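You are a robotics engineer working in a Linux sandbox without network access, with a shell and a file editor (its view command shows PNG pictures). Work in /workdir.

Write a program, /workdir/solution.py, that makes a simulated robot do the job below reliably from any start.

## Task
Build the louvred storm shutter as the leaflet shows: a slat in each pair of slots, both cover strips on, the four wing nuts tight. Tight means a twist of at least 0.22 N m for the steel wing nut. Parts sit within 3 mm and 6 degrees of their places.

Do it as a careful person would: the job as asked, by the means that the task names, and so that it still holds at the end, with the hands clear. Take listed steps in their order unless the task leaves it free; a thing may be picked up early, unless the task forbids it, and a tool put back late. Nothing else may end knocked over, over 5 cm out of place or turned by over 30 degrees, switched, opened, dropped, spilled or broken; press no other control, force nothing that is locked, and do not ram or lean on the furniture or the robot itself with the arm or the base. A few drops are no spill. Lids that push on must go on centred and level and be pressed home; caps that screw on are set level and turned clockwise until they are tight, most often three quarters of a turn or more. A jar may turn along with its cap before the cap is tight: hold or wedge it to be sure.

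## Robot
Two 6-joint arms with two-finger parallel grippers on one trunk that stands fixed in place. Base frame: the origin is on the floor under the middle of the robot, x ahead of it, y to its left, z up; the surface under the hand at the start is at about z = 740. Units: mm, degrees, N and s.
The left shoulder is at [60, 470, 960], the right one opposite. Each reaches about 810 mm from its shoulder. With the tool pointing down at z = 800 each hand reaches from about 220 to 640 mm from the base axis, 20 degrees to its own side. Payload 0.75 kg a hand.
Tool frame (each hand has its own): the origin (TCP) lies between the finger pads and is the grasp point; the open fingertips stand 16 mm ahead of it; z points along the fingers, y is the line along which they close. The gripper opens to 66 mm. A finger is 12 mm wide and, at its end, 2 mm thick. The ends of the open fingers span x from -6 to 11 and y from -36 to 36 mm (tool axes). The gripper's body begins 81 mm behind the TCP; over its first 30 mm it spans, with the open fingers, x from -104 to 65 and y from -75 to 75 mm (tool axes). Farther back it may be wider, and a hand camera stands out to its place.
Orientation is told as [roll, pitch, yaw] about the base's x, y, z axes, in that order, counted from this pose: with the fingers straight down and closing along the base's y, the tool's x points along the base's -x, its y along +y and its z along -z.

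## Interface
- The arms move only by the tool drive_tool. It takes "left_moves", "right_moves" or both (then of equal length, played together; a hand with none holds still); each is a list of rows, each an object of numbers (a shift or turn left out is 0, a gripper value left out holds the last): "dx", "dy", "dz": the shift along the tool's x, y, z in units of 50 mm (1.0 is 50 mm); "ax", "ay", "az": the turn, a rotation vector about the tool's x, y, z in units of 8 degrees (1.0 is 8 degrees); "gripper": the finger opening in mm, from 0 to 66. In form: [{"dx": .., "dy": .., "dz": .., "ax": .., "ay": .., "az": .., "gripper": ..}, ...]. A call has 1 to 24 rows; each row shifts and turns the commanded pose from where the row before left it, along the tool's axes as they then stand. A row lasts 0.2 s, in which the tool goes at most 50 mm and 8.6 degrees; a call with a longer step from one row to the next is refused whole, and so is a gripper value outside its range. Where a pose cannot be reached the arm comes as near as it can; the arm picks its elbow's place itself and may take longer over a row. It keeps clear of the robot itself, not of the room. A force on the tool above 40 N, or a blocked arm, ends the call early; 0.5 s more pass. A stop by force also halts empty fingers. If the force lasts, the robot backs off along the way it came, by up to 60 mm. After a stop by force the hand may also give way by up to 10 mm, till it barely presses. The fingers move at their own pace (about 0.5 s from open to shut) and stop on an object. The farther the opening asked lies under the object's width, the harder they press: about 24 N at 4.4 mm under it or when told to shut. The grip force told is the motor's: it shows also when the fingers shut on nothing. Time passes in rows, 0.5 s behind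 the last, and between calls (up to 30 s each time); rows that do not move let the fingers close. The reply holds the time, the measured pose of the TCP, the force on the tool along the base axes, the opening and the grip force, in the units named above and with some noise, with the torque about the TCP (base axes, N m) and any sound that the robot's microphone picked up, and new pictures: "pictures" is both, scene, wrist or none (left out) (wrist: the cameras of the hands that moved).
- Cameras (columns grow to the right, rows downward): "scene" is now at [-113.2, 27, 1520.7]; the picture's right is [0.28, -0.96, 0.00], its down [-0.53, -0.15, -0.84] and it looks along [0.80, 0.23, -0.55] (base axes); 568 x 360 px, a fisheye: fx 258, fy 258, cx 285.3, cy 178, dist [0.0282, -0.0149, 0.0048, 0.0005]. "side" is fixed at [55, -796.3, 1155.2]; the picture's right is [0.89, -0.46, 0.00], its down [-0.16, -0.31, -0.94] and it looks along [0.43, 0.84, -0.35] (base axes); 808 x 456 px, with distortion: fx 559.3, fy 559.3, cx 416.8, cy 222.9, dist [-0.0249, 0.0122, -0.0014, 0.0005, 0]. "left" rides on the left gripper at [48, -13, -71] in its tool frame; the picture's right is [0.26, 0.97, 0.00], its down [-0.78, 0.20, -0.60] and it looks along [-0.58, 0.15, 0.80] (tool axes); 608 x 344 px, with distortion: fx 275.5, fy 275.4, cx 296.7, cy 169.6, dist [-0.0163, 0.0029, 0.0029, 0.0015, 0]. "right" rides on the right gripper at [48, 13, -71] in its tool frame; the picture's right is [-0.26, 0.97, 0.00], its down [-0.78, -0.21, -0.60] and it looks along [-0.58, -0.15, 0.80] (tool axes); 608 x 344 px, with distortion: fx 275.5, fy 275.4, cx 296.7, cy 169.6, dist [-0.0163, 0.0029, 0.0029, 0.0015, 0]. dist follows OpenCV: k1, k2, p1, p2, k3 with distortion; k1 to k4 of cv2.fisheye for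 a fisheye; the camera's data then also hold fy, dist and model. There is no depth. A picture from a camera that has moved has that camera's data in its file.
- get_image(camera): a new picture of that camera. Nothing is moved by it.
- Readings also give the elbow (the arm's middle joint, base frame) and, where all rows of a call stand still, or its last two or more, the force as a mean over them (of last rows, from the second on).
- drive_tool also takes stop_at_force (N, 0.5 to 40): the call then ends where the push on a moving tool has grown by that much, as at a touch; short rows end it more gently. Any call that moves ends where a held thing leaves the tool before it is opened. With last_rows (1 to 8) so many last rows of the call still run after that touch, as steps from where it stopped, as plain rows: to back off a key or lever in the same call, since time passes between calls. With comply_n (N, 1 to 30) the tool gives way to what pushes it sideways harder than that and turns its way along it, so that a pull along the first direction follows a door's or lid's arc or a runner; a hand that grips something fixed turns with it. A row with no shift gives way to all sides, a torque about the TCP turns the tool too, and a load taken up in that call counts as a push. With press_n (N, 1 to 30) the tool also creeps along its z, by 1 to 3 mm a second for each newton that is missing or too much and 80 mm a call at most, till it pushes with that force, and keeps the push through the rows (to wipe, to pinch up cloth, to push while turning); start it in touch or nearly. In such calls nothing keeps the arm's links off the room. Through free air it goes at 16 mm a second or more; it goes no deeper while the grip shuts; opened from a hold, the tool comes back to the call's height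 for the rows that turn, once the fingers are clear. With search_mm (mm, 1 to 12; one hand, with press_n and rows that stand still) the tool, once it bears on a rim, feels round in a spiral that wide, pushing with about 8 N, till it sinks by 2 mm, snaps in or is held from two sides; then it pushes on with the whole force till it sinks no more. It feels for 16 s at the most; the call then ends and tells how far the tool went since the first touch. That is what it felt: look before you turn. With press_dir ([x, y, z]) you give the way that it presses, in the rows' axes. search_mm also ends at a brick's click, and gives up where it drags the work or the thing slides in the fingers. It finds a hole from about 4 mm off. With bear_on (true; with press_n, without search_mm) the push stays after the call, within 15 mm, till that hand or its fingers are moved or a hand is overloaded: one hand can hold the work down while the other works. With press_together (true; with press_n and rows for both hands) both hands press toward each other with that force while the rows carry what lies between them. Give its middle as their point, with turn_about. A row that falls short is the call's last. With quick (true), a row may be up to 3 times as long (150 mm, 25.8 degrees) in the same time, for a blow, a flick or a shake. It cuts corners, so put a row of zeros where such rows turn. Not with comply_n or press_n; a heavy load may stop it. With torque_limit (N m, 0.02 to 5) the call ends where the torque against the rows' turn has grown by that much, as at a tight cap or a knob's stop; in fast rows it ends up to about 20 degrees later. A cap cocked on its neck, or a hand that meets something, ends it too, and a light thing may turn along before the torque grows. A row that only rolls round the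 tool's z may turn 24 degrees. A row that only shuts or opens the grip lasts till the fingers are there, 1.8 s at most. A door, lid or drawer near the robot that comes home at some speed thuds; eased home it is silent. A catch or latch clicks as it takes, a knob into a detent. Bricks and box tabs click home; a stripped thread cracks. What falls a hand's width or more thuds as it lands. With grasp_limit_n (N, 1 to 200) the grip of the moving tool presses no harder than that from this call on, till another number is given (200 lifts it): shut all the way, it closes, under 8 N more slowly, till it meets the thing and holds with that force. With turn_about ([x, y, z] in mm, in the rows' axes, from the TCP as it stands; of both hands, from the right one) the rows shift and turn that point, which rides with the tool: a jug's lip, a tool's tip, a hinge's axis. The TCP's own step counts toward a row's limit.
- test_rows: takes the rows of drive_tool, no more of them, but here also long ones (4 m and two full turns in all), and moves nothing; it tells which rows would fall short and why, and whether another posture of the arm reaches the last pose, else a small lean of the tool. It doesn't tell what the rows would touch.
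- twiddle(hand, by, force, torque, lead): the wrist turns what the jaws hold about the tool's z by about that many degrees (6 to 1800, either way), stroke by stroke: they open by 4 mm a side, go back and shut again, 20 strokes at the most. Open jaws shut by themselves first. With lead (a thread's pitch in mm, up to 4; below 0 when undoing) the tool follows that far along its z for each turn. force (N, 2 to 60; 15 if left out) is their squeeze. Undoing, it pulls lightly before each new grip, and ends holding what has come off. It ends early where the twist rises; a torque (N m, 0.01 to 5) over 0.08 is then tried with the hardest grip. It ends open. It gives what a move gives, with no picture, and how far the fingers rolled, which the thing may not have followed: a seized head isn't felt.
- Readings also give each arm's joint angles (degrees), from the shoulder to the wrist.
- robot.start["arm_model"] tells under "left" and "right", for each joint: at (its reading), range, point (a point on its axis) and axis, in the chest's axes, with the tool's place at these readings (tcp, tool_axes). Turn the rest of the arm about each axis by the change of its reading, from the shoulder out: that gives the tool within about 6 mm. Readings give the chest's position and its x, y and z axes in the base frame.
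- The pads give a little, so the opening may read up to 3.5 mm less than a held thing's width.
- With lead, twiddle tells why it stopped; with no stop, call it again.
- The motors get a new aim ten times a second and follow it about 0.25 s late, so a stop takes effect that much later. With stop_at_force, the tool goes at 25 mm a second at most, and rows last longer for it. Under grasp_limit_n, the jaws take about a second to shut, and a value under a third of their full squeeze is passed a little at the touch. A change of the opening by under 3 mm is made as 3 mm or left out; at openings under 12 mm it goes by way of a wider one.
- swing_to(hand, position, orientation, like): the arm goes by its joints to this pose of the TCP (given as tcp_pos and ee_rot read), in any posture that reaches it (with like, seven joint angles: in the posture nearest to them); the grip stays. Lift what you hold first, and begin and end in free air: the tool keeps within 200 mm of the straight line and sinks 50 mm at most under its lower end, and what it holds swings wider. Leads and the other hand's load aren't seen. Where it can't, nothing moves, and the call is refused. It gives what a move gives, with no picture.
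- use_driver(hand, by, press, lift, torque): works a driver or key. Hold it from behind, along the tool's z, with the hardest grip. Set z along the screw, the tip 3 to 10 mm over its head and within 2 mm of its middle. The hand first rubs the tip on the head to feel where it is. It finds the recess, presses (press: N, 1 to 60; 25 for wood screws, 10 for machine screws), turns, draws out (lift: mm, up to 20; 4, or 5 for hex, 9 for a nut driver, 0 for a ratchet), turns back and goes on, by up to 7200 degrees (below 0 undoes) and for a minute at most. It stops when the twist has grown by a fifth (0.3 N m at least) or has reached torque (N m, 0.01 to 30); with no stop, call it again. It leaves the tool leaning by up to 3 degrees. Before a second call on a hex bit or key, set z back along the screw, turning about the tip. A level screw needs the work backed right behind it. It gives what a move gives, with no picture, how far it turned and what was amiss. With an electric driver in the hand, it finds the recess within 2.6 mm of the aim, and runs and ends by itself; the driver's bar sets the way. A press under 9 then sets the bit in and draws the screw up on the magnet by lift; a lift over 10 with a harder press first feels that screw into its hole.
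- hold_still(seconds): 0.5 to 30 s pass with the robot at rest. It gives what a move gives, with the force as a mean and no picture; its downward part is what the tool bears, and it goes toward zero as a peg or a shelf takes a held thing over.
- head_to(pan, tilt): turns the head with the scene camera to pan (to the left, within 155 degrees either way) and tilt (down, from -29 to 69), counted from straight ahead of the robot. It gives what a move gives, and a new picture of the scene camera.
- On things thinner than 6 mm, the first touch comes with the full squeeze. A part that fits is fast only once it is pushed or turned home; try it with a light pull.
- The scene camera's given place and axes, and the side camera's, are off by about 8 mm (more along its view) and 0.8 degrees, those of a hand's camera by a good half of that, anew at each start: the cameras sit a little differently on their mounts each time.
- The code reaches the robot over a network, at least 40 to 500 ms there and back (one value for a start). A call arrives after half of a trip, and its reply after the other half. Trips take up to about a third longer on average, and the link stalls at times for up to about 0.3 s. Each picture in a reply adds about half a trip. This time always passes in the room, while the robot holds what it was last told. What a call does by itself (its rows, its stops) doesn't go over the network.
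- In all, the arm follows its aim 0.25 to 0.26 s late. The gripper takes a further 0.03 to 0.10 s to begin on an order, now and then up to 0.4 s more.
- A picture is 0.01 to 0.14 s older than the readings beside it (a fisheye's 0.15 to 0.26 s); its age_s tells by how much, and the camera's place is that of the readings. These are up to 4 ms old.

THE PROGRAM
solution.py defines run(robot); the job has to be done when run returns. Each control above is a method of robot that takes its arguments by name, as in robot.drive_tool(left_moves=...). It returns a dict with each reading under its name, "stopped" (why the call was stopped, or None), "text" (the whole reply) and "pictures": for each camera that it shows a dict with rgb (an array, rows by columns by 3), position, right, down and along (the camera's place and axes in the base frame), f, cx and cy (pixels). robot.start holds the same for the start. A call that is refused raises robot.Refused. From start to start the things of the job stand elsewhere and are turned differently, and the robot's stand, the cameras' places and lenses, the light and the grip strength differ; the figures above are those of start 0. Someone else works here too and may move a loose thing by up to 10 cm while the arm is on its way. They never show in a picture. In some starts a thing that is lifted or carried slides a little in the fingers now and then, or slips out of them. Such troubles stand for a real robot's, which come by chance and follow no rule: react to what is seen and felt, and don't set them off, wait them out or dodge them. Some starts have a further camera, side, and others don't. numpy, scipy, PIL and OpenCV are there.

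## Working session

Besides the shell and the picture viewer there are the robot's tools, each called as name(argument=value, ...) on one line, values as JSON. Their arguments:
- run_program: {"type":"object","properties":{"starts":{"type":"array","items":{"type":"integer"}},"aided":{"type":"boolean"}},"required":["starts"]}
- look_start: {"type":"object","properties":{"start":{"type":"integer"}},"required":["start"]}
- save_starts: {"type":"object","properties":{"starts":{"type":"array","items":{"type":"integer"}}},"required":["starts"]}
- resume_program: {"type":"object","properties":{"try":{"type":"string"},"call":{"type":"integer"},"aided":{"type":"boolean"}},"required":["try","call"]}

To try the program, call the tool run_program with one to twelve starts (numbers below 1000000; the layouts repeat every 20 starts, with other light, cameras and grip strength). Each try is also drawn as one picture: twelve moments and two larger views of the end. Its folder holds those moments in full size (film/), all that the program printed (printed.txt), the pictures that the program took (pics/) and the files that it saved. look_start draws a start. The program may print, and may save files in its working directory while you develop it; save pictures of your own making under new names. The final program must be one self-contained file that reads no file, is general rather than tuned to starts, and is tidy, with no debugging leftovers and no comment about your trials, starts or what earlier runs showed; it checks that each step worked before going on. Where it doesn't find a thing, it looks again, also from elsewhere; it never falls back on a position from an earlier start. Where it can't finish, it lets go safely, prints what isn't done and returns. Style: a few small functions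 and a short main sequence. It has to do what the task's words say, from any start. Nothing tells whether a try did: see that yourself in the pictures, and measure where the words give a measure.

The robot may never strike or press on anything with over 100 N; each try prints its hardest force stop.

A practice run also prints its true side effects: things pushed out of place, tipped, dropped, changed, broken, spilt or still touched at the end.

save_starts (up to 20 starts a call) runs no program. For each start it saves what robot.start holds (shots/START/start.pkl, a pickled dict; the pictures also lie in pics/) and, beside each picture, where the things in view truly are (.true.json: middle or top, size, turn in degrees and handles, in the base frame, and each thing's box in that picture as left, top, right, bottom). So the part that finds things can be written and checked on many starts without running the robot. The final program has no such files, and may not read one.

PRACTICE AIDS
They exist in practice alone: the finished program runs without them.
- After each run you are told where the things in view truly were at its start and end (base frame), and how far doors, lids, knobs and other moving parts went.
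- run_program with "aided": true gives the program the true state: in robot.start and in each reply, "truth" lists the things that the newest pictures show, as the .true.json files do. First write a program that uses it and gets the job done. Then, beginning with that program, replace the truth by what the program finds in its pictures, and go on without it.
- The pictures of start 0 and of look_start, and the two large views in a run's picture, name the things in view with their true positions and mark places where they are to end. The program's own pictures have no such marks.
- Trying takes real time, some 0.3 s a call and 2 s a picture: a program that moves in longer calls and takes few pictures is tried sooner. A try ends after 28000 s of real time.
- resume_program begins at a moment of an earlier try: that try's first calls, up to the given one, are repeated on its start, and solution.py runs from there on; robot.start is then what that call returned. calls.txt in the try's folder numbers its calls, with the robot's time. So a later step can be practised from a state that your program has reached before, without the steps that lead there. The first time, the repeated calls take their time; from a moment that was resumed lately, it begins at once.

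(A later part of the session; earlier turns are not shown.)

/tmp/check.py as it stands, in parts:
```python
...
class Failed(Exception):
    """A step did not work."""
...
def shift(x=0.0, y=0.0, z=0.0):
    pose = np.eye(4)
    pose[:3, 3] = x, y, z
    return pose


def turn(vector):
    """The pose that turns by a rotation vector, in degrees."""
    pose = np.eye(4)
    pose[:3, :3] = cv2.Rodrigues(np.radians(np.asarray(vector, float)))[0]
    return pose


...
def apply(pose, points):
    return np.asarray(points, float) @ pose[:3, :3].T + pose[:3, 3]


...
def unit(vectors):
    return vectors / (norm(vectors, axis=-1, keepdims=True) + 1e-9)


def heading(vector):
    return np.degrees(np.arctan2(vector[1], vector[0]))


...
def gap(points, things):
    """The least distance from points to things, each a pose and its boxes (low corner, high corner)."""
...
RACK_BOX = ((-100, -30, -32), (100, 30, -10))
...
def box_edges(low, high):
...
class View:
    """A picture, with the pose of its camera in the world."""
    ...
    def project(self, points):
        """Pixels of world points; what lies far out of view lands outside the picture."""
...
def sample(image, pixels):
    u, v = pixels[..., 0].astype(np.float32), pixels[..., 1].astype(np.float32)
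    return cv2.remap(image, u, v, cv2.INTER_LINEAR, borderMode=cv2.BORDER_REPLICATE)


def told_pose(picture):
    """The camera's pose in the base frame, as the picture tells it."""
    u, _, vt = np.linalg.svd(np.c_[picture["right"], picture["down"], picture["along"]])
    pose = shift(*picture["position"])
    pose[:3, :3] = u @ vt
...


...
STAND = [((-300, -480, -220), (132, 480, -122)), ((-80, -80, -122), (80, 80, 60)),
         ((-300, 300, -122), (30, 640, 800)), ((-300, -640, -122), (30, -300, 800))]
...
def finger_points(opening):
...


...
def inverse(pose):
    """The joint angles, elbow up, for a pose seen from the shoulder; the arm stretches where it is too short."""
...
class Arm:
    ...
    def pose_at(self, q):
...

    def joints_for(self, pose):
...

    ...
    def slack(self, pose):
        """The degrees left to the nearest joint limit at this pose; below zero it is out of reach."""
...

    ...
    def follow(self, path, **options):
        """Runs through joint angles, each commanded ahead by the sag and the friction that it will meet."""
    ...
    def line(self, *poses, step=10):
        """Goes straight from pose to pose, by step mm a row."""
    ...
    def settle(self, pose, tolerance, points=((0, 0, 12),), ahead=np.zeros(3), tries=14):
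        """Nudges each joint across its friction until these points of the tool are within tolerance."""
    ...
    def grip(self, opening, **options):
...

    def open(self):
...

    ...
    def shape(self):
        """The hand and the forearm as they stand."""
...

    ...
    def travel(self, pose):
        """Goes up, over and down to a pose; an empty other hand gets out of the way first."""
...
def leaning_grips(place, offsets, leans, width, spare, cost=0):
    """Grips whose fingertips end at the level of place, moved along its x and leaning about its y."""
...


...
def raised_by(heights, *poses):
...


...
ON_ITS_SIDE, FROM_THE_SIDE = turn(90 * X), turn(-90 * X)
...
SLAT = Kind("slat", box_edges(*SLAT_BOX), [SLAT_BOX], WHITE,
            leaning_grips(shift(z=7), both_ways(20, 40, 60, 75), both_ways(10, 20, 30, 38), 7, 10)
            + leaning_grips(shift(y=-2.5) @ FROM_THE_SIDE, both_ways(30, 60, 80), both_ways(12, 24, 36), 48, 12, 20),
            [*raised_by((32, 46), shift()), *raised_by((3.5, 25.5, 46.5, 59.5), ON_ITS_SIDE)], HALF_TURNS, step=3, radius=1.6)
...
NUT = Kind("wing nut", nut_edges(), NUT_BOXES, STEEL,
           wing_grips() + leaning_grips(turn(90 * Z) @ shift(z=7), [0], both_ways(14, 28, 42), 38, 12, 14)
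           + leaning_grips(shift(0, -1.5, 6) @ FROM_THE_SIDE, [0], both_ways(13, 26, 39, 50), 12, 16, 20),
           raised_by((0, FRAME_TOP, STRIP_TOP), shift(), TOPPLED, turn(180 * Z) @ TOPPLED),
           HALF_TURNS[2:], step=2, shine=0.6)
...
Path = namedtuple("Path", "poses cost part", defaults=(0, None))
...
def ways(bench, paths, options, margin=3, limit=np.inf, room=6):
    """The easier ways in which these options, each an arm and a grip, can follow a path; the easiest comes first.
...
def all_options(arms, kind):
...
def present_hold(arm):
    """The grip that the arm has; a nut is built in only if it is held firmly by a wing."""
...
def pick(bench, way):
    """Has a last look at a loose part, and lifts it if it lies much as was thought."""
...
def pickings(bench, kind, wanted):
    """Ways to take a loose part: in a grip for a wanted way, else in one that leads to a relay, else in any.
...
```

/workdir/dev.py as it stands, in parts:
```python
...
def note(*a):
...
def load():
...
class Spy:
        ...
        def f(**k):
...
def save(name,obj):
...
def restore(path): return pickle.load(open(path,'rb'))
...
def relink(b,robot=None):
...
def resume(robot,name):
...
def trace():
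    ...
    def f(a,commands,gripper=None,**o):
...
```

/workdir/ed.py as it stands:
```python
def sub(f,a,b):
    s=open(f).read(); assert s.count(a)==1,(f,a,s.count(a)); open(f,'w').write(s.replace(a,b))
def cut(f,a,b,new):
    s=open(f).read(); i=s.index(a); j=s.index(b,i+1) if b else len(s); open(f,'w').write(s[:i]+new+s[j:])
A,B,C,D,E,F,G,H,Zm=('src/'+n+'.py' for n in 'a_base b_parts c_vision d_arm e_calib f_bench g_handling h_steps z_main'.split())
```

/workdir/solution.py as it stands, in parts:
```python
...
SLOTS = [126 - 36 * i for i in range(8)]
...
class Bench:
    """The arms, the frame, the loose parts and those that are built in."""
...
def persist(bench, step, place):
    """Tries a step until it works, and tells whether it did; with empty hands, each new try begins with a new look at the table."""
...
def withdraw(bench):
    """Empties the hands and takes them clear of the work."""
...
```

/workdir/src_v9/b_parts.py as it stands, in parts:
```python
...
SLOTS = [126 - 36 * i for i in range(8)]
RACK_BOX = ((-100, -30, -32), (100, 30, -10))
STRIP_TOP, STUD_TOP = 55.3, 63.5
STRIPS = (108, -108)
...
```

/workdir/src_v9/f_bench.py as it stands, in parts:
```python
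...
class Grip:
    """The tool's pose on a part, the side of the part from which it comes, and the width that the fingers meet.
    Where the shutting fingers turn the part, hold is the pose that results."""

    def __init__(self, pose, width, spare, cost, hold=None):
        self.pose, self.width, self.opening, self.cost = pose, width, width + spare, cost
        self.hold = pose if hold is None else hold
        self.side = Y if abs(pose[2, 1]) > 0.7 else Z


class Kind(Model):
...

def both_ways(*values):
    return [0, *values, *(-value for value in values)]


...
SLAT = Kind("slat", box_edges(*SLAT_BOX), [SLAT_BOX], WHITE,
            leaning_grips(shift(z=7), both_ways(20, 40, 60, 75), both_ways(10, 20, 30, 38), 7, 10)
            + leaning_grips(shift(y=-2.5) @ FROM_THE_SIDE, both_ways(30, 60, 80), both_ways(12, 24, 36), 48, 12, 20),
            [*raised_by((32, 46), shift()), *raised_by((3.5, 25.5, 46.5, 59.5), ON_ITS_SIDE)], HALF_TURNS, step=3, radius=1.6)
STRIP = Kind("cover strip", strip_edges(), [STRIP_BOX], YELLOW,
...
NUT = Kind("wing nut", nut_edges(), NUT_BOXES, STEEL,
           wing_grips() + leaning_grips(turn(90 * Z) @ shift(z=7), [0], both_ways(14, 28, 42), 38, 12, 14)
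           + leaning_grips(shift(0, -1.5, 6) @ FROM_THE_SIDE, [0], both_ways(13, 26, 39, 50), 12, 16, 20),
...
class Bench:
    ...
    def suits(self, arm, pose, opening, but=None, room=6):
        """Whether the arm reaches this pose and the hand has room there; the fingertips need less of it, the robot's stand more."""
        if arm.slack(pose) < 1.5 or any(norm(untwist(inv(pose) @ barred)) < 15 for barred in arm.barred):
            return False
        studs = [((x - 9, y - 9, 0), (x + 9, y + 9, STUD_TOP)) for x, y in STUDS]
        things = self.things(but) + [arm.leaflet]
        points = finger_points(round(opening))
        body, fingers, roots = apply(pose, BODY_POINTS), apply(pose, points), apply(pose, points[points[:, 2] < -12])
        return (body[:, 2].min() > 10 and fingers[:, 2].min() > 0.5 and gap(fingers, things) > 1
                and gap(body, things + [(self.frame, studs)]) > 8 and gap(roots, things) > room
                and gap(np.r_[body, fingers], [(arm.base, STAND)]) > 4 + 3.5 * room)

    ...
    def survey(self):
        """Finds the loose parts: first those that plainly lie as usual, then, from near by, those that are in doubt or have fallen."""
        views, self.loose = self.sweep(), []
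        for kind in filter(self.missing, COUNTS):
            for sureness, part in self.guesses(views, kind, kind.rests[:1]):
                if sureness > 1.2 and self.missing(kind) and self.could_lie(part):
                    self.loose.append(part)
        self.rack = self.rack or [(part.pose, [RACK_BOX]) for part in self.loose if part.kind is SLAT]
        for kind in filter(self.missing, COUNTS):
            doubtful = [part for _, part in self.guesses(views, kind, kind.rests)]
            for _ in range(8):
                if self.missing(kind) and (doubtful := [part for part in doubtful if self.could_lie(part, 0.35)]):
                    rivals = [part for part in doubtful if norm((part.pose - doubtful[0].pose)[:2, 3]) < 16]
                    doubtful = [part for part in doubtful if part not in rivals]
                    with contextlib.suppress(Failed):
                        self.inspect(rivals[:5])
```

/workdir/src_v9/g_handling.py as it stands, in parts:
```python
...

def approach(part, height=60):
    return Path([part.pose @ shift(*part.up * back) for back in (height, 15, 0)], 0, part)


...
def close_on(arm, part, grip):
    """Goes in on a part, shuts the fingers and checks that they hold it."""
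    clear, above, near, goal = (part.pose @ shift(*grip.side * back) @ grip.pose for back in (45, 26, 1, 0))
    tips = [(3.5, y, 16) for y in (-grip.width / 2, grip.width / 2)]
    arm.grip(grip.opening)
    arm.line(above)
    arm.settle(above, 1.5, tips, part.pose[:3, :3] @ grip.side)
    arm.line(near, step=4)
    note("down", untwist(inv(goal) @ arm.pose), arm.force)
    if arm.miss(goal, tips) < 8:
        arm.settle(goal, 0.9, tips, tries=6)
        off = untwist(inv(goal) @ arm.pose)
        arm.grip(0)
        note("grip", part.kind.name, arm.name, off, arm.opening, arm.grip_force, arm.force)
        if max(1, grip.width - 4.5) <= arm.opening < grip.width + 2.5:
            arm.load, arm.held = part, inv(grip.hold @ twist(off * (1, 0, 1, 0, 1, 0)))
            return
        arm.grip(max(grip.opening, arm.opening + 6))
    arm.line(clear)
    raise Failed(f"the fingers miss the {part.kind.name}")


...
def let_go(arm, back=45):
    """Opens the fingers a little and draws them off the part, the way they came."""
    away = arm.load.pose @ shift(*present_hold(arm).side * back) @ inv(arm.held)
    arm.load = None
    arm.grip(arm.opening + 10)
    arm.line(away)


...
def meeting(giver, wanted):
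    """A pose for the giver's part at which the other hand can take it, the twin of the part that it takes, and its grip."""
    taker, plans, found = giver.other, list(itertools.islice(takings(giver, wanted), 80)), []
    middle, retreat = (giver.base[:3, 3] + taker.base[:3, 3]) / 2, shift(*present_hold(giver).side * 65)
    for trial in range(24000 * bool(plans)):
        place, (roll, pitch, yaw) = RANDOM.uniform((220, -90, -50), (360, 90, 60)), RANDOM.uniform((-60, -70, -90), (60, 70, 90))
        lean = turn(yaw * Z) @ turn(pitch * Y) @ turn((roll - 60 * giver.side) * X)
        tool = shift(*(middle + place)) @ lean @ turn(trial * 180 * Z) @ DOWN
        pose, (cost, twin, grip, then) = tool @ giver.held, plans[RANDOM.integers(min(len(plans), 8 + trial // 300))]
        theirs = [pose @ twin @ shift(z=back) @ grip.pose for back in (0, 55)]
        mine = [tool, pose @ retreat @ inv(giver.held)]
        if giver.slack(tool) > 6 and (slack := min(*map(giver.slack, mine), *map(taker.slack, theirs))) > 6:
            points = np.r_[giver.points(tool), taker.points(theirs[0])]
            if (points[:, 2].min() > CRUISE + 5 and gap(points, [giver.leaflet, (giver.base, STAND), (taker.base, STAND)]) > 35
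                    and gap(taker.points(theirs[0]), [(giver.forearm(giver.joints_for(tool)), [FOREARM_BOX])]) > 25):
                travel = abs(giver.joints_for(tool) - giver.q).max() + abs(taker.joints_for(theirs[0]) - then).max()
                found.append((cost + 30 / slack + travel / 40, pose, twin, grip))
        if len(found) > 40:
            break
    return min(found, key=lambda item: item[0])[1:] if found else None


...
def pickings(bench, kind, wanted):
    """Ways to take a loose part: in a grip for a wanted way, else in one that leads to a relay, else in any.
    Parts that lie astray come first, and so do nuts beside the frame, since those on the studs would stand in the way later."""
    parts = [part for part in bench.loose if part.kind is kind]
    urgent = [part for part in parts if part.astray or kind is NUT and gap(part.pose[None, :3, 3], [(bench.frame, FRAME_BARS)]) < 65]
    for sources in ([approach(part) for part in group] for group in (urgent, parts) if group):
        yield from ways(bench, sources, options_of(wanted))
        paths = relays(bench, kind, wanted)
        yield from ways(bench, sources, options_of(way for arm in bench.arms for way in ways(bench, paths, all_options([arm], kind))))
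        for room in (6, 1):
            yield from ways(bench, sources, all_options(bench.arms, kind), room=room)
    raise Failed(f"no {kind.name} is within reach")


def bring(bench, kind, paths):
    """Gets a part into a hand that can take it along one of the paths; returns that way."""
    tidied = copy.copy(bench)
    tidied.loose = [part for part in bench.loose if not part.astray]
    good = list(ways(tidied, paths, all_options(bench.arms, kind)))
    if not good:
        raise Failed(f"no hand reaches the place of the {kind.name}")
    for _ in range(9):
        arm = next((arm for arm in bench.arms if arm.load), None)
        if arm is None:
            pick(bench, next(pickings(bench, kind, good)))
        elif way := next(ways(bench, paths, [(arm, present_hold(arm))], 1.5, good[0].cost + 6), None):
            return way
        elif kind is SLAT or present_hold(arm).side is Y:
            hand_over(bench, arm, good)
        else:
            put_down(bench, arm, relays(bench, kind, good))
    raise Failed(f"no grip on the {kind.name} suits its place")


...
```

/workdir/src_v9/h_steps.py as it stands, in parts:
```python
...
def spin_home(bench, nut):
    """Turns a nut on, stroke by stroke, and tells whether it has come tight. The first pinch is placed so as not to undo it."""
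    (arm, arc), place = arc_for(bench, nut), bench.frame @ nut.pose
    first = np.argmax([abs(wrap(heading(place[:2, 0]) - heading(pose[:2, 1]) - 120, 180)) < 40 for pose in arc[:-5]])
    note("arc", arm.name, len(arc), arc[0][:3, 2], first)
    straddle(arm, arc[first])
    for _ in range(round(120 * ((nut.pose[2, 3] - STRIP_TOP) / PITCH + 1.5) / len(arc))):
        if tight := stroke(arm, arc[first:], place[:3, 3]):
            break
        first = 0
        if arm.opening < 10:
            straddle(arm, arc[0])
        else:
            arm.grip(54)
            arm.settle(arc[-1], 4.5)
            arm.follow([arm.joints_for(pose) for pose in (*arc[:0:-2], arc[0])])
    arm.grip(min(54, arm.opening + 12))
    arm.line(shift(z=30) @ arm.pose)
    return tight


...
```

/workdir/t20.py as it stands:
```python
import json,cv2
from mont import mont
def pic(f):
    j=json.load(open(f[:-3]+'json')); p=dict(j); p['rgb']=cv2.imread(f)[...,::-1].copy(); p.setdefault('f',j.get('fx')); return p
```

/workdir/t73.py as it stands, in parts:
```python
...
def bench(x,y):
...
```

```bash
cd /workdir && export OMP_NUM_THREADS=1 OPENBLAS_NUM_THREADS=1 && diff -rq src src_v9 | grep -v pycache; python - <<'E'
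from ed import *
sub(B,"RACK_BOX = ((-100, -30, -32), (100, 30, -10))\n",
 "RACK_BOXES = [((-75, -18, -32), (75, 18, -24)), ((61, -18, -32), (75, 18, -11)), ((-75, -18, -32), (-61, 18, -11))]\n")
sub(F,"[(part.pose, [RACK_BOX]) for part","[(part.pose, RACK_BOXES) for part")
sub(F,'''    """The tool's pose on a part, the side of the part from which it comes, and the width that the fingers meet.
    Where the shutting fingers turn the part, hold is the pose that results."""
''','''    """The tool's pose on a part, the side of the part from which it comes, its way out, and the width that the fingers meet.
    Where the shutting fingers turn the part, hold is the pose that results."""
''')
sub(F,'''        self.side = Y if abs(pose[2, 1]) > 0.7 else Z
''','''        self.side = Y if abs(pose[2, 1]) > 0.7 else Z
        self.out = unit(self.side - (self.side @ pose[:3, 1]) * pose[:3, 1])
''')
sub(F,'''def both_ways(*values):''','''def edge_grips():
    """Grips across a slat that has fallen on its side. Those that are rolled serve where it leans on something."""
    grips = []
    for roll in both_ways(8, 16, 24, 32):
        cosine, sine = abs(turn(roll * X)[1, 1:3])
        place = turn(roll * X) @ shift(y=3.5 * cosine - 24 * sine - (4 if roll else 6)) @ FROM_THE_SIDE
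        width, spare = 48 * cosine + 7 * sine, 10 if roll else 12
        grips += leaning_grips(place, both_ways(30, 60, 85), both_ways(12, 24, 36), width, spare, 20 + abs(roll) / 4)
    return grips


def both_ways(*values):''')
sub(F,'''            leaning_grips(shift(z=7), both_ways(20, 40, 60, 75), both_ways(10, 20, 30, 38), 7, 10)
            + leaning_grips(shift(y=-2.5) @ FROM_THE_SIDE, both_ways(30, 60, 80), both_ways(12, 24, 36), 48, 12, 20),
''','''            leaning_grips(shift(z=7), both_ways(20, 40, 60, 75), both_ways(10, 20, 30, 38), 7, 10) + edge_grips(),
''')
sub(F,"[0], both_ways(14, 28, 42), 38, 12, 14)","[0], both_ways(14, 28, 42, 49), 38, 12, 14)")
sub(F,"if arm.slack(pose) < 1.5 or any(","if arm.slack(pose) < room / 4 or any(")
sub(F,"fingers[:, 2].min() > 0.5 and gap(fingers, things) > 1\n","fingers[:, 2].min() > 0.4 * room - 1.9 and gap(fingers, things + self.rack) > 1\n")
sub(G,"shift(*grip.side * back) @ grip.pose for back in (45, 26, 1, 0))","shift(*grip.out * back) @ grip.pose for back in (45, 26, 1, 0))")
sub(G,"part.pose[:3, :3] @ grip.side)","part.pose[:3, :3] @ grip.out)")
sub(G,"shift(*present_hold(arm).side * back)","shift(*present_hold(arm).out * back)")
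sub(G,"shift(*present_hold(giver).side * 65)","shift(*present_hold(giver).out * 65)")
sub(G,'''            yield from ways(bench, sources, all_options(bench.arms, kind), room=room)
    raise Failed(f"no {kind.name} is within reach")
''','''            yield from ways(bench, sources, all_options(bench.arms, kind), room / 2, room=room)


def shove(bench, part):
    """Pushes a fallen part along its length with the shut fingers, if there is room, so that it comes to lie otherwise."""
    bench.loose.remove(part)
    kind, paths = part.kind, []
    things = bench.things() + bench.rack + [bench.left.leaflet] + [(arm.base, STAND) for arm in bench.arms]
    for end, far in itertools.product((1, -1), (110, 60)):
        behind = apply(part.pose, kind.core.mean(0) - end * (kind.length / 2 + 14) * X)
        start = shift(*behind - 2 * Z) @ turn(heading(end * part.pose[:2, 0]) * Z)
        moved = shift(*far * start[:3, 0]) @ part.pose
        if abs(moved[0, 3]) < 170 and gap(apply(moved, kind.core), things) > 0:
            stages = ((0, 50), (0, 0), (far / 2, 0), (far + 10, 0), (far, 50))
            paths.append(Path([start @ shift(x, 0, z) for x, z in stages], (abs(moved[0, 3]) - 2 * far) / 30))
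    if way := next(ways(bench, paths, list(itertools.product(bench.arms, PUSHES)), room=1), None):
        above, *poses = (pose @ way.grip.pose for pose in way.path.poses)
        note("shove", way.arm.name, way.cost, poses[0][:3, 3], poses[2][:3, 3], poses[0][:3, 2])
        way.arm.travel(above)
        way.arm.grip(0)
        way.arm.settle(above, 1)
        way.arm.line(*poses, step=5)
''')
sub(G,'''        if arm is None:
            pick(bench, next(pickings(bench, kind, good)))
''','''        if arm is None and (way := next(pickings(bench, kind, good), None)):
            pick(bench, way)
        elif arm is None:
            for part in [part for part in bench.loose if part.kind is kind and part.astray and kind is not NUT]:
                shove(bench, part)
            raise Failed(f"no {kind.name} lies where it can be gripped")
''')
sub(G,'''

def approach(part, height=60):''','''PUSHES = [grip for yaw in (0, 45, 90, 135) for grip in leaning_grips(turn(yaw * Z), [0], both_ways(15, 30), 0, 0)]


def approach(part, height=60):''')
sub(H,"arm.follow([arm.joints_for(pose) for pose in (*arc[:0:-2], arc[0])])","arm.follow([arm.joints_for(pose) for pose in (*raised_by([9], *arc[:0:-2]), arc[0])])")
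E
cat > t82.py <<'E'
import sys,time,pickle,cv2; sys.path.insert(0,'.')
import dev; c=dev.load(); from core import *
print(len(SLAT.grips))
for r in ('043_start99','044_start93'):
    n,b=dev.restore(f'runs/{r}/mid.pkl'); dev.relink(b); b.rack=[(p,RACK_BOXES) for p,_ in b.rack]
    part=[p for p in b.loose if p.astray][0]
    for room in (6,1):
        t=time.time(); w=list(ways(b,[approach(part)],all_options(b.arms,SLAT),room/2,room=room))
        print(r,room,len(w),round(time.time()-t,1))
        for x in w[:5]:
            T=part.pose@x.grip.pose; f=apply(T,finger_points(round(x.grip.opening)))
            print('  ',round(x.cost,1),x.arm.name,'roll',np.degrees(np.arcsin(x.grip.out[2])).round(),'off',x.grip.pose[0,3].round(),T[:3,2],'low',f[:,2].min().round(1),'rackgap',round(gap(f,b.rack),1))
    lens,pose,_,_=pickle.load(open(sorted(__import__('glob').glob(f'runs/{r}/sk*.pkl'))[1],'rb')); v=View(lens,pose)
    im=cv2.resize(lens['rgb'][...,::-1],None,fx=2,fy=2)
    for P,bx in b.rack:
        for lo,hi in bx:
            for a,e,*_ in box_edges(lo,hi):
                u=(v.project(apply(P,[a,e]))*2).astype(int); cv2.line(im,tuple(u[0]),tuple(u[1]),(0,0,255),1)
    cv2.imwrite(f'v/rack{r[-2:]}.png',im)
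E
python t82.py; python -c "
from PIL import Image
a,b=Image.open('v/rack99.png'),Image.open('v/rack93.png'); im=Image.new('RGB',(a.width,a.height*2)); im.paste(a,(0,0)); im.paste(b,(0,a.height)); im.save('v/a.png')"
```

```text
1008
043_start99 6 0 0.4
043_start99 1 25 0.3
   28.0 left roll 24.0 off 7.0 [ 0.08  0.28 -0.96] low -1.0 rackgap 10.4
   28.6 left roll 24.0 off 34.0 [-0.1   0.18 -0.98] low -1.1 rackgap 10.4
   28.7 left roll 24.0 off 10.0 [ 0.26  0.37 -0.89] low -1.0 rackgap 10.4
   29.0 left roll 24.0 off 26.0 [-0.1   0.18 -0.98] low -1.1 rackgap 10.4
   29.2 left roll 24.0 off -0.0 [ 0.08  0.28 -0.96] low -1.0 rackgap 10.4
044_start93 6 2 1.2
   30.7 left roll 24.0 off 78.0 [-0.21  0.07 -0.98] low 0.9 rackgap 33.3
   31.7 left roll 24.0 off 85.0 [-0.21  0.07 -0.98] low 0.9 rackgap 34.0
044_start93 1 11 0.9
   25.8 left roll 8.0 off 82.0 [ 0.    0.35 -0.94] low -0.9 rackgap 46.1
   26.7 left roll 16.0 off 64.0 [ 0.    0.21 -0.98] low -0.0 rackgap 39.1
   26.7 left roll 8.0 off 60.0 [ 0.21  0.34 -0.92] low -0.9 rackgap 43.0
   26.8 left roll 8.0 off 78.0 [-0.21  0.34 -0.92] low -0.9 rackgap 44.9
   27.7 left roll 16.0 off 82.0 [ 0.    0.21 -0.98] low -0.0 rackgap 41.4
```

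View /workdir/v/a.png

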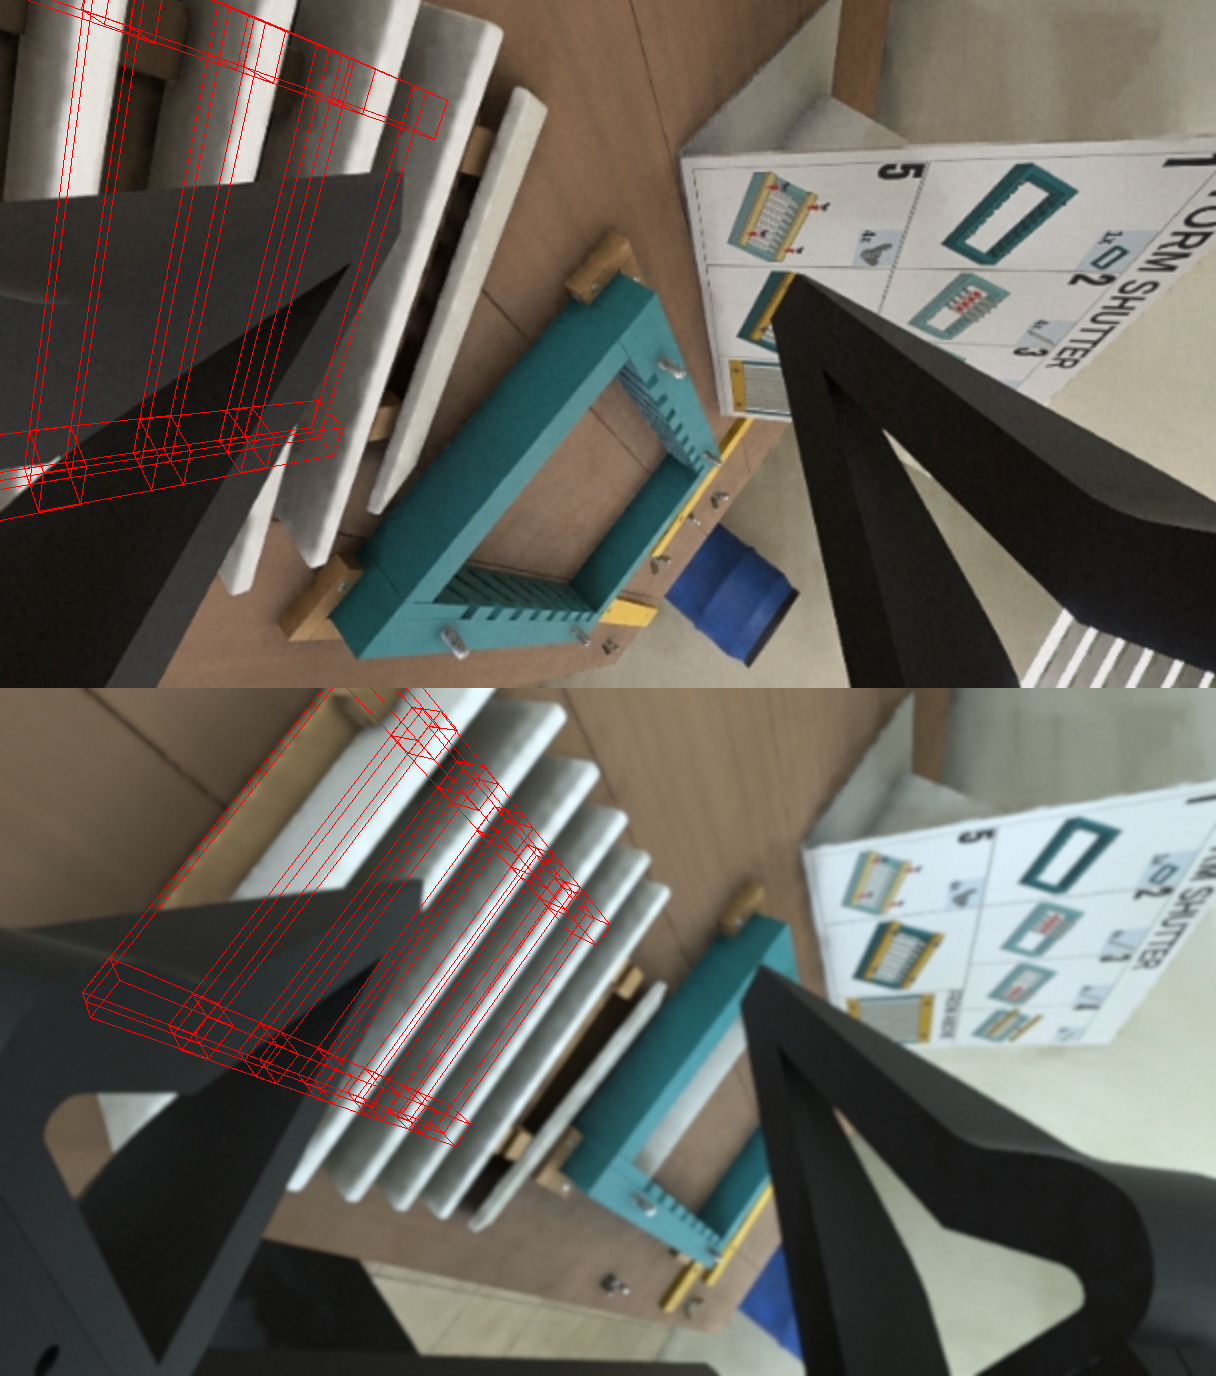

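```bash
cd /workdir && export OMP_NUM_THREADS=1 OPENBLAS_NUM_THREADS=1 && cat > t83.py <<'E'
import sys,glob,re,pickle,cv2; sys.path.insert(0,'.')
import dev; c=dev.load(); from core import *
from t20 import pic
n,b=dev.restore('runs/043_start99/mid.pkl'); dev.relink(b)
rack=[p for p,_ in b.rack]
P=rack[0]; ys=[(inv(P)@p)[1,3] for p in rack]; print(np.sort(ys))
arm=b.left; told=None
f0=sorted(glob.glob('runs/043_start99/pics/*left.png'))[0]
ims=[]
for name in ('1222','1219','1207'):
    p=pic(f'runs/042_start99/pics/{name}_left.png')
    mount0=shift(48,-13,-71); mount0[:3,:3]=np.array([[.26,.97,0],[-.78,.2,-.6],[-.58,.15,.8]]).T
    u,_,vt=np.linalg.svd(mount0[:3,:3]); mount0[:3,:3]=u@vt
    s=pickle.load(open('shots/19/start.pkl','rb'))
    q=inverse(inv(arm.shoulder)@told_pose(p)@inv(mount0))
    v=View(p,arm.pose_at(q)@arm.mount)
    g=np.stack(np.meshgrid(np.arange(-110,110,.33),np.arange(-130,130,.33),indexing='ij'),-1)
    mid=P@shift(0,(max(ys)+min(ys))/2,0)
    pts=apply(mid,np.concatenate([g,np.full(g.shape[:2]+(1,),-10.)],-1))
    im=sample(p['rgb'][...,::-1].copy(),v.project(pts))
    for x in (-75,-61,61,75): cv2.line(im,(0,int((x+110)/.33)),(2000,int((x+110)/.33)),(0,0,255),1)
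    ims.append(im)
cv2.imwrite('v/a.png',np.hstack(ims[:2]))
E
python t83.py
```

```text
[-108.36  -81.    -54.07  -27.3    -0.     27.17   54.03]
```

View /workdir/v/a.png

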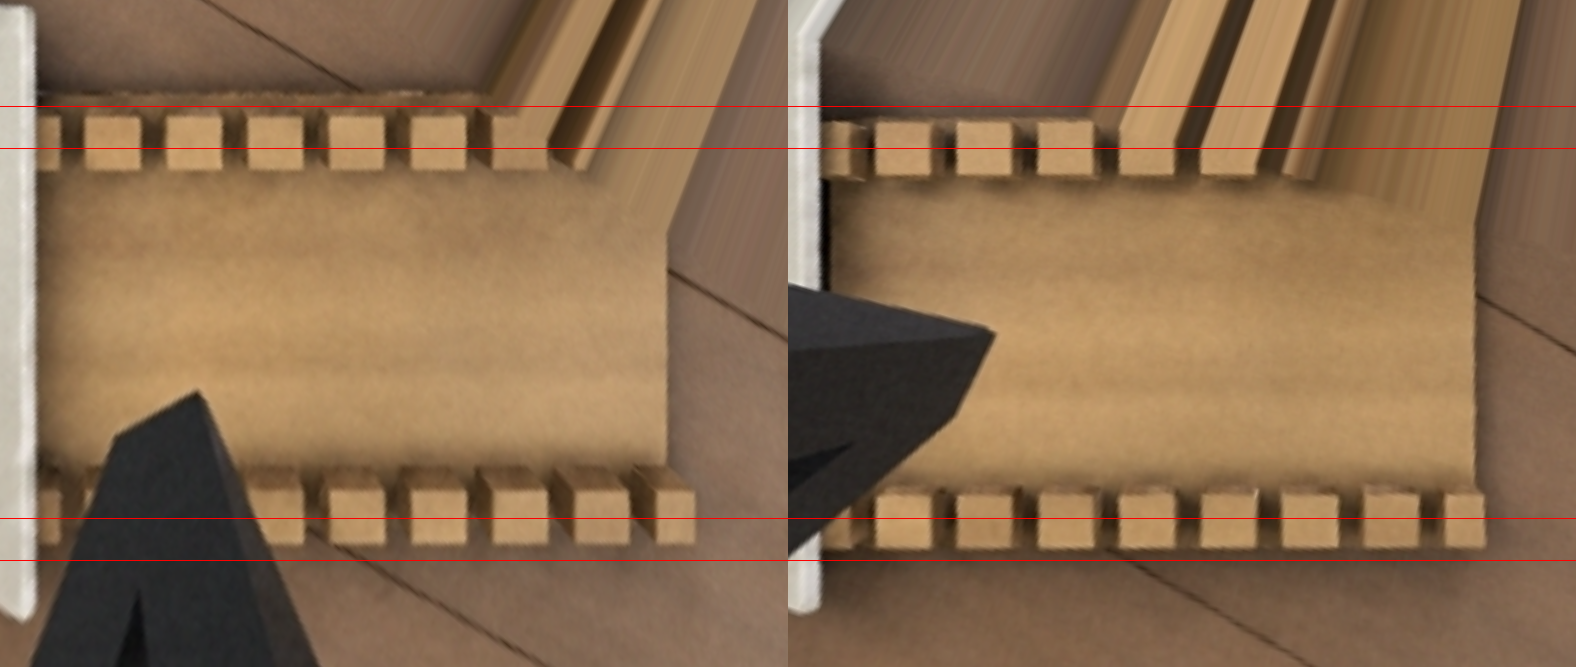

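```bash
cd /workdir && python - <<'E'
from ed import *
sub(B,"((61, -18, -32), (75, 18, -11)), ((-75, -18, -32), (-61, 18, -11))]","((52, -18, -32), (71, 18, -11)), ((-71, -18, -32), (-52, 18, -11))]")
E
cat > drv_lean.py <<'E'
import sys,pickle,traceback; sys.path.insert(0,'/workdir')
import dev; from dev import note,sketch
c=dev.load(); from core import *
NOROLL=False
def run(robot):
    robot,b,folder=dev.resume(robot,'mid'); dev.trace(); s0=c.Bench.survey; n=[0,0]
    poses=[p for p,_ in b.rack]; part=[p for p in b.loose if p.astray][0]
    end=min(poses,key=lambda p:norm((p-part.pose)[:2,3])); s=np.sign((inv(end)@part.pose)[1,3])
    b.rack=[(p,RACK_BOXES) for p in poses+[end@shift(0,27*s*(i+1),0) for i in range(8-len(poses))]]
    if NOROLL:
        SLAT.grips=[g for g in SLAT.grips if abs(g.out@g.side)>.999]
        p0=c.pickings
        def pickings(bench,kind,wanted):
            return (w for w in p0(bench,kind,wanted) if w.path.part.astray)
        c.pickings=pickings
    def survey(b):
        s0(b); note('found',[(p.kind.name,p.pose[:3,3].round(),p.pose[2,:3].round(2)) for p in b.loose if p.astray]); dev.save(f'rsurvey{n[1]}',b); n[1]+=1
    c.Bench.survey=survey
    try:
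        print(persist(b,fit_slat,SLOTS[len(b.built)])); dev.save('rstep0',b)
        withdraw(b)
    except Exception: note(traceback.format_exc()); print('EXCEPTION')
E
cp drv_lean.py solution.py
```

```text
(no output)
```

resume_program(try="043_start99", call=359)

```text
start 99: the program ran to its end; ended at 881 s after 217 calls; force stops 0; side effects: none; picture: runs/045_start99/film.png
truly, at the start (base frame, mm): white louvre slat middle [475.0, 514.0, 772.0], turned -60.0 degrees; white louvre slat middle [489.0, 491.0, 772.0], turned -60.0 degrees; white louvre slat middle [502.0, 468.0, 772.0], turned -60.0 degrees; white louvre slat middle [516.0, 444.0, 772.0], turned -60.0 degrees; white louvre slat middle [530.0, 421.0, 772.0], turned -60.0 degrees; white louvre slat middle [544.0, 398.0, 772.0], turned -60.0 degrees; white louvre slat middle [557.0, 374.0, 772.0], turned -60.0 degrees; white louvre slat middle [571.0, 351.0, 772.0], turned -60.0 degrees; yellow cover strip middle [426.0, -405.0, 746.0], turned 88.0 degrees; yellow cover strip middle [703.0, -288.0, 746.0], turned -172.0 degrees; steel wing nut middle [598.0, -372.0, 750.0], turned -88.0 degrees; steel wing nut middle [363.0, -446.0, 750.0], turned 107.0 degrees; steel wing nut middle [515.0, -369.0, 750.0], turned 144.0 degrees; steel wing nut middle [652.0, -446.0, 750.0], turned -28.0 degrees; wooden slat holder middle [523.0, 433.0, 751.0], turned -60.0 degrees; teal shutter frame middle [540.0, 50.0, 772.0], turned -90.0 degrees
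truly, at the end (base frame, mm): white louvre slat middle [473.0, 520.0, 772.0], turned -60.0 degrees; white louvre slat middle [486.0, 496.0, 772.0], turned -60.0 degrees; white louvre slat middle [500.0, 473.0, 772.0], turned -60.0 degrees; white louvre slat middle [513.0, 450.0, 772.0], turned -60.0 degrees; white louvre slat middle [527.0, 426.0, 772.0], turned -60.0 degrees; white louvre slat middle [540.0, 402.0, 772.0], turned -60.0 degrees; white louvre slat middle [539.0, 176.0, 763.0], turned 90.0 degrees; white louvre slat middle [583.0, 310.0, 743.0], turned -62.0 degrees; yellow cover strip middle [426.0, -405.0, 746.0], turned 88.0 degrees; yellow cover strip middle [703.0, -288.0, 746.0], turned -172.0 degrees; steel wing nut middle [598.0, -372.0, 750.0], turned -88.0 degrees; steel wing nut middle [363.0, -446.0, 750.0], turned 107.0 degrees; steel wing nut middle [515.0, -369.0, 750.0], turned 144.0 degrees; steel wing nut middle [652.0, -446.0, 750.0], turned -28.0 degrees
A try has failed: the fingers miss the slat.
A try has failed: the slat does not enter its slots.
A try has failed: the slat does not enter its slots.
True
```

resume_program(try="044_start93", call=435)

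```text
start 93: the program ran to its end; ended at 947 s after 184 calls; force stops 0; side effects: none; picture: runs/046_start93/film.png
truly, at the start (base frame, mm): white louvre slat middle [355.0, 406.0, 772.0], turned -84.0 degrees; white louvre slat middle [357.0, 379.0, 772.0], turned -84.0 degrees; white louvre slat middle [360.0, 352.0, 772.0], turned -84.0 degrees; white louvre slat middle [363.0, 325.0, 772.0], turned -84.0 degrees; white louvre slat middle [366.0, 298.0, 772.0], turned -84.0 degrees; white louvre slat middle [369.0, 271.0, 772.0], turned -84.0 degrees; white louvre slat middle [372.0, 244.0, 772.0], turned -84.0 degrees; white louvre slat middle [375.0, 218.0, 772.0], turned -84.0 degrees; yellow cover strip middle [418.0, -298.0, 746.0], turned 2.0 degrees; yellow cover strip middle [473.0, -384.0, 746.0], turned 6.0 degrees; steel wing nut middle [592.0, -473.0, 750.0], turned 139.0 degrees; steel wing nut middle [244.0, -96.0, 750.0], turned -76.0 degrees; steel wing nut middle [251.0, -398.0, 750.0], turned -26.0 degrees; steel wing nut middle [599.0, -163.0, 750.0], turned -113.0 degrees; wooden slat holder middle [365.0, 312.0, 751.0], turned -84.0 degrees; teal shutter frame middle [440.0, -50.0, 772.0], turned -90.0 degrees
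truly, at the end (base frame, mm): white louvre slat middle [355.0, 405.0, 772.0], turned -84.0 degrees; white louvre slat middle [358.0, 379.0, 772.0], turned -84.0 degrees; white louvre slat middle [360.0, 352.0, 772.0], turned -84.0 degrees; white louvre slat middle [363.0, 325.0, 772.0], turned -84.0 degrees; white louvre slat middle [366.0, 298.0, 772.0], turned -84.0 degrees; white louvre slat middle [369.0, 271.0, 772.0], turned -84.0 degrees; white louvre slat middle [439.0, 40.0, 763.0], turned 90.0 degrees; white louvre slat middle [439.0, 76.0, 763.0], turned -90.0 degrees; yellow cover strip middle [418.0, -298.0, 746.0], turned 2.0 degrees; yellow cover strip middle [473.0, -384.0, 746.0], turned 6.0 degrees; steel wing nut middle [592.0, -473.0, 750.0], turned 139.0 degrees; steel wing nut middle [244.0, -96.0, 750.0], turned -76.0 degrees; steel wing nut middle [251.0, -398.0, 750.0], turned -26.0 degrees; steel wing nut middle [599.0, -163.0, 750.0], turned -113.0 degrees; wooden slat holder middle [365.0, 312.0, 751.0], turned -84.0 degrees
A try has failed: the fingers miss the slat.
True
```

```bash
cd /workdir && cp final_v9.py solution.py; for r in runs/045_* runs/046_*; do echo == $r; cut -c1-210 $r/log.txt | head -60; done
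```

```text
== runs/045_start99
[359] resumed /workdir/runs/043_start99/mid.pkl
[363] last look slat [-0.25 -0.28  0.39 -0.    0.12  0.09] 97 1.0 1.0 grip [  0.    -8.7   -3.87 -65.75  10.64  -6.91] 28.03
[369] down [-0.6   2.33 -3.86 -0.67  0.25  0.09] [ 0.  -0.6  1.1]
[376] grip slat left [-0.47  1.25 -1.67 -0.14  0.08  0.04] 6.1 20.2 [-0.7 -0.1  0.2]
[378] FAILED fit_slat 126 the fingers miss the slat
[454]   rival slat [ 37.96 264.78  32.  ] 37.88 up [0. 0. 1.] 69 0.19 0.2 False True
[454]   rival slat [ 43.17 261.02   3.43] -152.03 up [-0.    1.    0.08] 339 0.83 0.83 True True
[454]   rival slat [ 43.24 261.06   3.44] -152.04 up [-0.    1.    0.08] 338 0.82 0.83 True True
[454]   rival slat [ 39.94 237.56  12.34] -151.34 up [-0.06  0.21  0.97] 119 0.32 0.32 True False
[454] inspect slat [ 42.6  261.01   2.82] True [ 43.17 261.02   3.43]
[454] found [('slat', array([ 43., 261.,   3.]), array([-0.  ,  1.  ,  0.08]))]
[454] checkpoint rsurvey0 454
[459] last look slat [ 0.01 -1.   -0.    0.   -0.   -0.32] 58 0.2 1.0 grip [ -75.     -0.      9.5    46.59   -0.   -173.87] 6.16
[464] down [-1.09 -0.17  0.13  0.04 -0.18  0.29] [ 0.6 -0.1  0.8]
[467] grip slat left [-0.53  0.19  0.45 -0.08 -0.03 -0.07] 6.1 20.0 [ 1.8 -0.4 -0.2]
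[477] hold slat left True [ 0.08  0.23  1.06 -0.13 -0.06  0.5 ] 285 0.58 0.89 other 285 0.58 277 0.63
[478] frame False [-0.12 -0.02  0.24  0.01  0.01  0.04] 835 0.91 0.94
[480] mouth True [-0.75 -0.54 -1.16 -0.08 -0.07 -0.02]
[481] carry [-0.35 -0.2  10.68 -0.8  -1.1  -0.12] [ 1.  -4.6  2. ]
[482] carry [-2.07 -1.98 -1.58 -0.39 -0.12  0.15] [-1.6  4.   0.5]
[482] FAILED fit_slat 126 the slat does not enter its slots
[491] hold slat left True [-0.38  0.27 -0.34 -0.21 -0.22  0.05] 336 0.92 0.96 other 336 0.92 336 0.92
[493] frame False [-0.19 -0.19  0.25  0.02 -0.03  0.02] 1052 0.94 0.96
[501] mouth True [-0.18  0.6  -0.75  0.03  0.04  0.14]
[502] carry [-0.58  0.39  9.44 -0.41 -0.81 -0.06] [ 1.3 -4.6  2.1]
[503] carry [-1.33 -0.2  -1.81 -0.06  0.11  0.1 ] [-3.   4.1  0. ]
[503] FAILED fit_slat 126 the slat does not enter its slots
[513] hold slat left True [ 0.38 -0.11 -0.04 -0.06 -0.34  0.05] 309 0.66 0.9 other 309 0.66 309 0.66
[514] frame False [ 0.05 -0.22  0.16 -0.01 -0.01  0.01] 740 0.93 0.95
[514] meet [ -38.   16.  110. -106.   48.   91.] [ 36.  40.  63.  69.  84. -60.] [ -75.    0.    9.   31.   -0. -177.]
[524] hold slat left True [-0.78 -0.63  0.12  0.91  0.12  0.58] 308 0.8 0.83 other 308 0.8 310 0.81
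[531] down [ 0.97  1.44 -1.   -0.03  0.04  0.11] [-3.2 -2.6  0.3]
[538] grip slat right [-1.03  1.22  0.26 -0.37 -0.21  0.01] 6.0 20.0 [ 3.7  3.  -0.1]
[551] hold slat right True [-0.51  0.47  0.41 -0.7   0.01 -0.01] 304 1.0 1.0 other 304 1.0 304 1.0
[552] frame False [ 0.52 -0.67 -0.   -0.04  0.01  0.25] 739 0.94 0.96
[556] mouth True [ 0.35 -0.65 -0.81  0.34 -0.03 -0.19]
[557] carry [-0.91  0.34  0.43 -0.05  0.15 -0.13] [-2.3 -3.5  0.1]
[558] carry [-2.52  1.69 -1.11  0.03  0.17 -0.16] [-1.9 -3.5  1.2]
[559] carry [-0.65 -0.48 -0.41  0.06 -0.21 -0.07] [-3.  -3.1  0.3]
[565] hold slat right True [-0.69 -2.98 -1.03 -0.25 -0.13  0.28] 287 0.76 0.91 other 287 0.76 295 0.87
[567] in [-3.13  2.37 -1.75 -0.17 -0.02 -0.38]
[575] frame False [ 0.11  0.14 -0.21 -0.01  0.    0.09] 283 0.97 0.98
[575] seated slat [-0.   -0.17  0.13 -0.35 -0.03  0.01] 120 1.0
[575] checkpoint rstep0 575
== runs/046_start93
[435] resumed /workdir/runs/044_start93/mid.pkl
[439] last look slat [-0.45 -0.1   0.19 -0.   -0.04 -0.02] 148 0.89 0.91 grip [  85.     -8.7    -3.87   15.23  -94.12 -144.92] 30.73
[447] down [ 1.26  0.76 -0.5  -0.06  0.26  0.23] [-0.5 -1.4  0.9]
[450] grip slat left [ 0.06 -0.25  0.78  0.1  -0.15  0.19] 5.8 33.4 [-0.1 -0.8  1.2]
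[452] FAILED fit_slat 90 the fingers miss the slat
[522]   rival slat [-246.24 -303.92   32.  ] 89.88 up [-0.  0.  1.] 159 0.18 0.34 False True
[522]   rival slat [-259.64 -312.59   21.34] 89.71 up [0.01 0.31 0.95] 175 0.37 0.37 True True
[522] inspect slat [-259.93 -302.59   32.  ] False None
[530]   rival slat [-27.95 125.17  32.  ] 179.94 up [0. 0. 1.] 92 0.26 0.28 False False
[530]   rival slat [-29.39 122.5   12.31] 179.96 up [0.   0.99 0.15] 190 0.7 0.72 True False
[530] inspect slat [-27.11 130.65  41.5 ] False None
[536]   rival slat [-82.05 225.44  32.  ] -179.86 up [0. 0. 1.] 280 0.47 0.6 False True
[536]   rival slat [-81.86 221.5   23.87] 0.11 up [-0.    0.01  1.  ] 461 0.9 0.99 True True
[536]   rival slat [-82.   201.    52.12] 0.08 up [-0.    0.95  0.31] 226 0.22 0.49 True False
[536] inspect slat [-83.39 222.78  32.  ] True [-81.86 221.5   23.87]
[536] found [('slat', array([-82., 222.,  24.]), array([-0.  ,  0.01,  1.  ]))]
[536] checkpoint rsurvey0 536
[540] last look slat [-0.46  0.63 -0.    0.   -0.   -0.06] 106 0.2 0.97 grip [-20.   0.   7.   0.   0.   0.] 1.35
[543] down [ 1.61  1.29 -1.24 -0.06  0.12  0.13] [-1.  -0.1  0.7]
[550] grip slat left [ 2.23  0.07  0.36 -0.16  0.13  0.23] 5.8 32.9 [ 0.9 -0.5  0. ]
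[551] meet [ -34.   33.  101. -116.   75.  -79.] [ 41.  26. 107. 116.  54.  76.] [0. 0. 7. 0. 0. 0.]
[561] hold slat left True [-0.49  0.04  1.49 -0.85 -0.09  0.41] 265 0.78 0.79 other 265 0.78 266 0.79
[567] down [-0.42  0.42 -1.65  0.12 -0.03  0.2 ] [-2.5 -1.5  0.9]
[570] grip slat right [ 0.71  0.18 -0.05 -0.07  0.03 -0.08] 5.8 32.6 [ 1.1  0.3 -0.3]
[585] hold slat right True [-0.16  0.61 -0.32 -0.05  0.05  0.03] 329 0.88 0.97 other 329 0.88 330 0.88
[586] frame False [-0.02 -0.11  0.12 -0.05  0.02  0.  ] 662 0.9 0.94
[594] mouth True [ 0.75 -0.04 -0.06 -0.11 -0.21 -0.02]
[595] carry [-0.02  0.59 -0.62  0.25 -0.14 -0.11] [-2.1 -1.5  1.1]
[596] carry [ 1.89  1.89  1.15  0.39 -0.2  -0.1 ] [-2.2 -1.   1.8]
[597] carry [-0.43 -0.19  1.23  0.05 -0.21 -0.05] [-2.1 -1.5  1.4]
[605] hold slat right True [-0.04  0.27 -0.03 -0.7   0.13  0.22] 244 1.0 1.0 other 244 1.0 244 1.0
[607] in [-0.52  0.63 -0.7   0.75 -0.08 -0.14]
[615] frame False [-0.22  0.12 -0.09  0.    0.01  0.01] 253 0.97 0.98
[615] seated slat [-0.   -0.01  0.21 -0.01  0.05  0.  ] 60 0.53
[618] frame False [-0.34 -0.26  0.4  -0.01  0.02 -0.05] 488 0.96 0.98
[618] seated slat [-0.   -0.    0.31  0.    0.14  0.  ] 61 1.0
[618] checkpoint rstep0 618
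```

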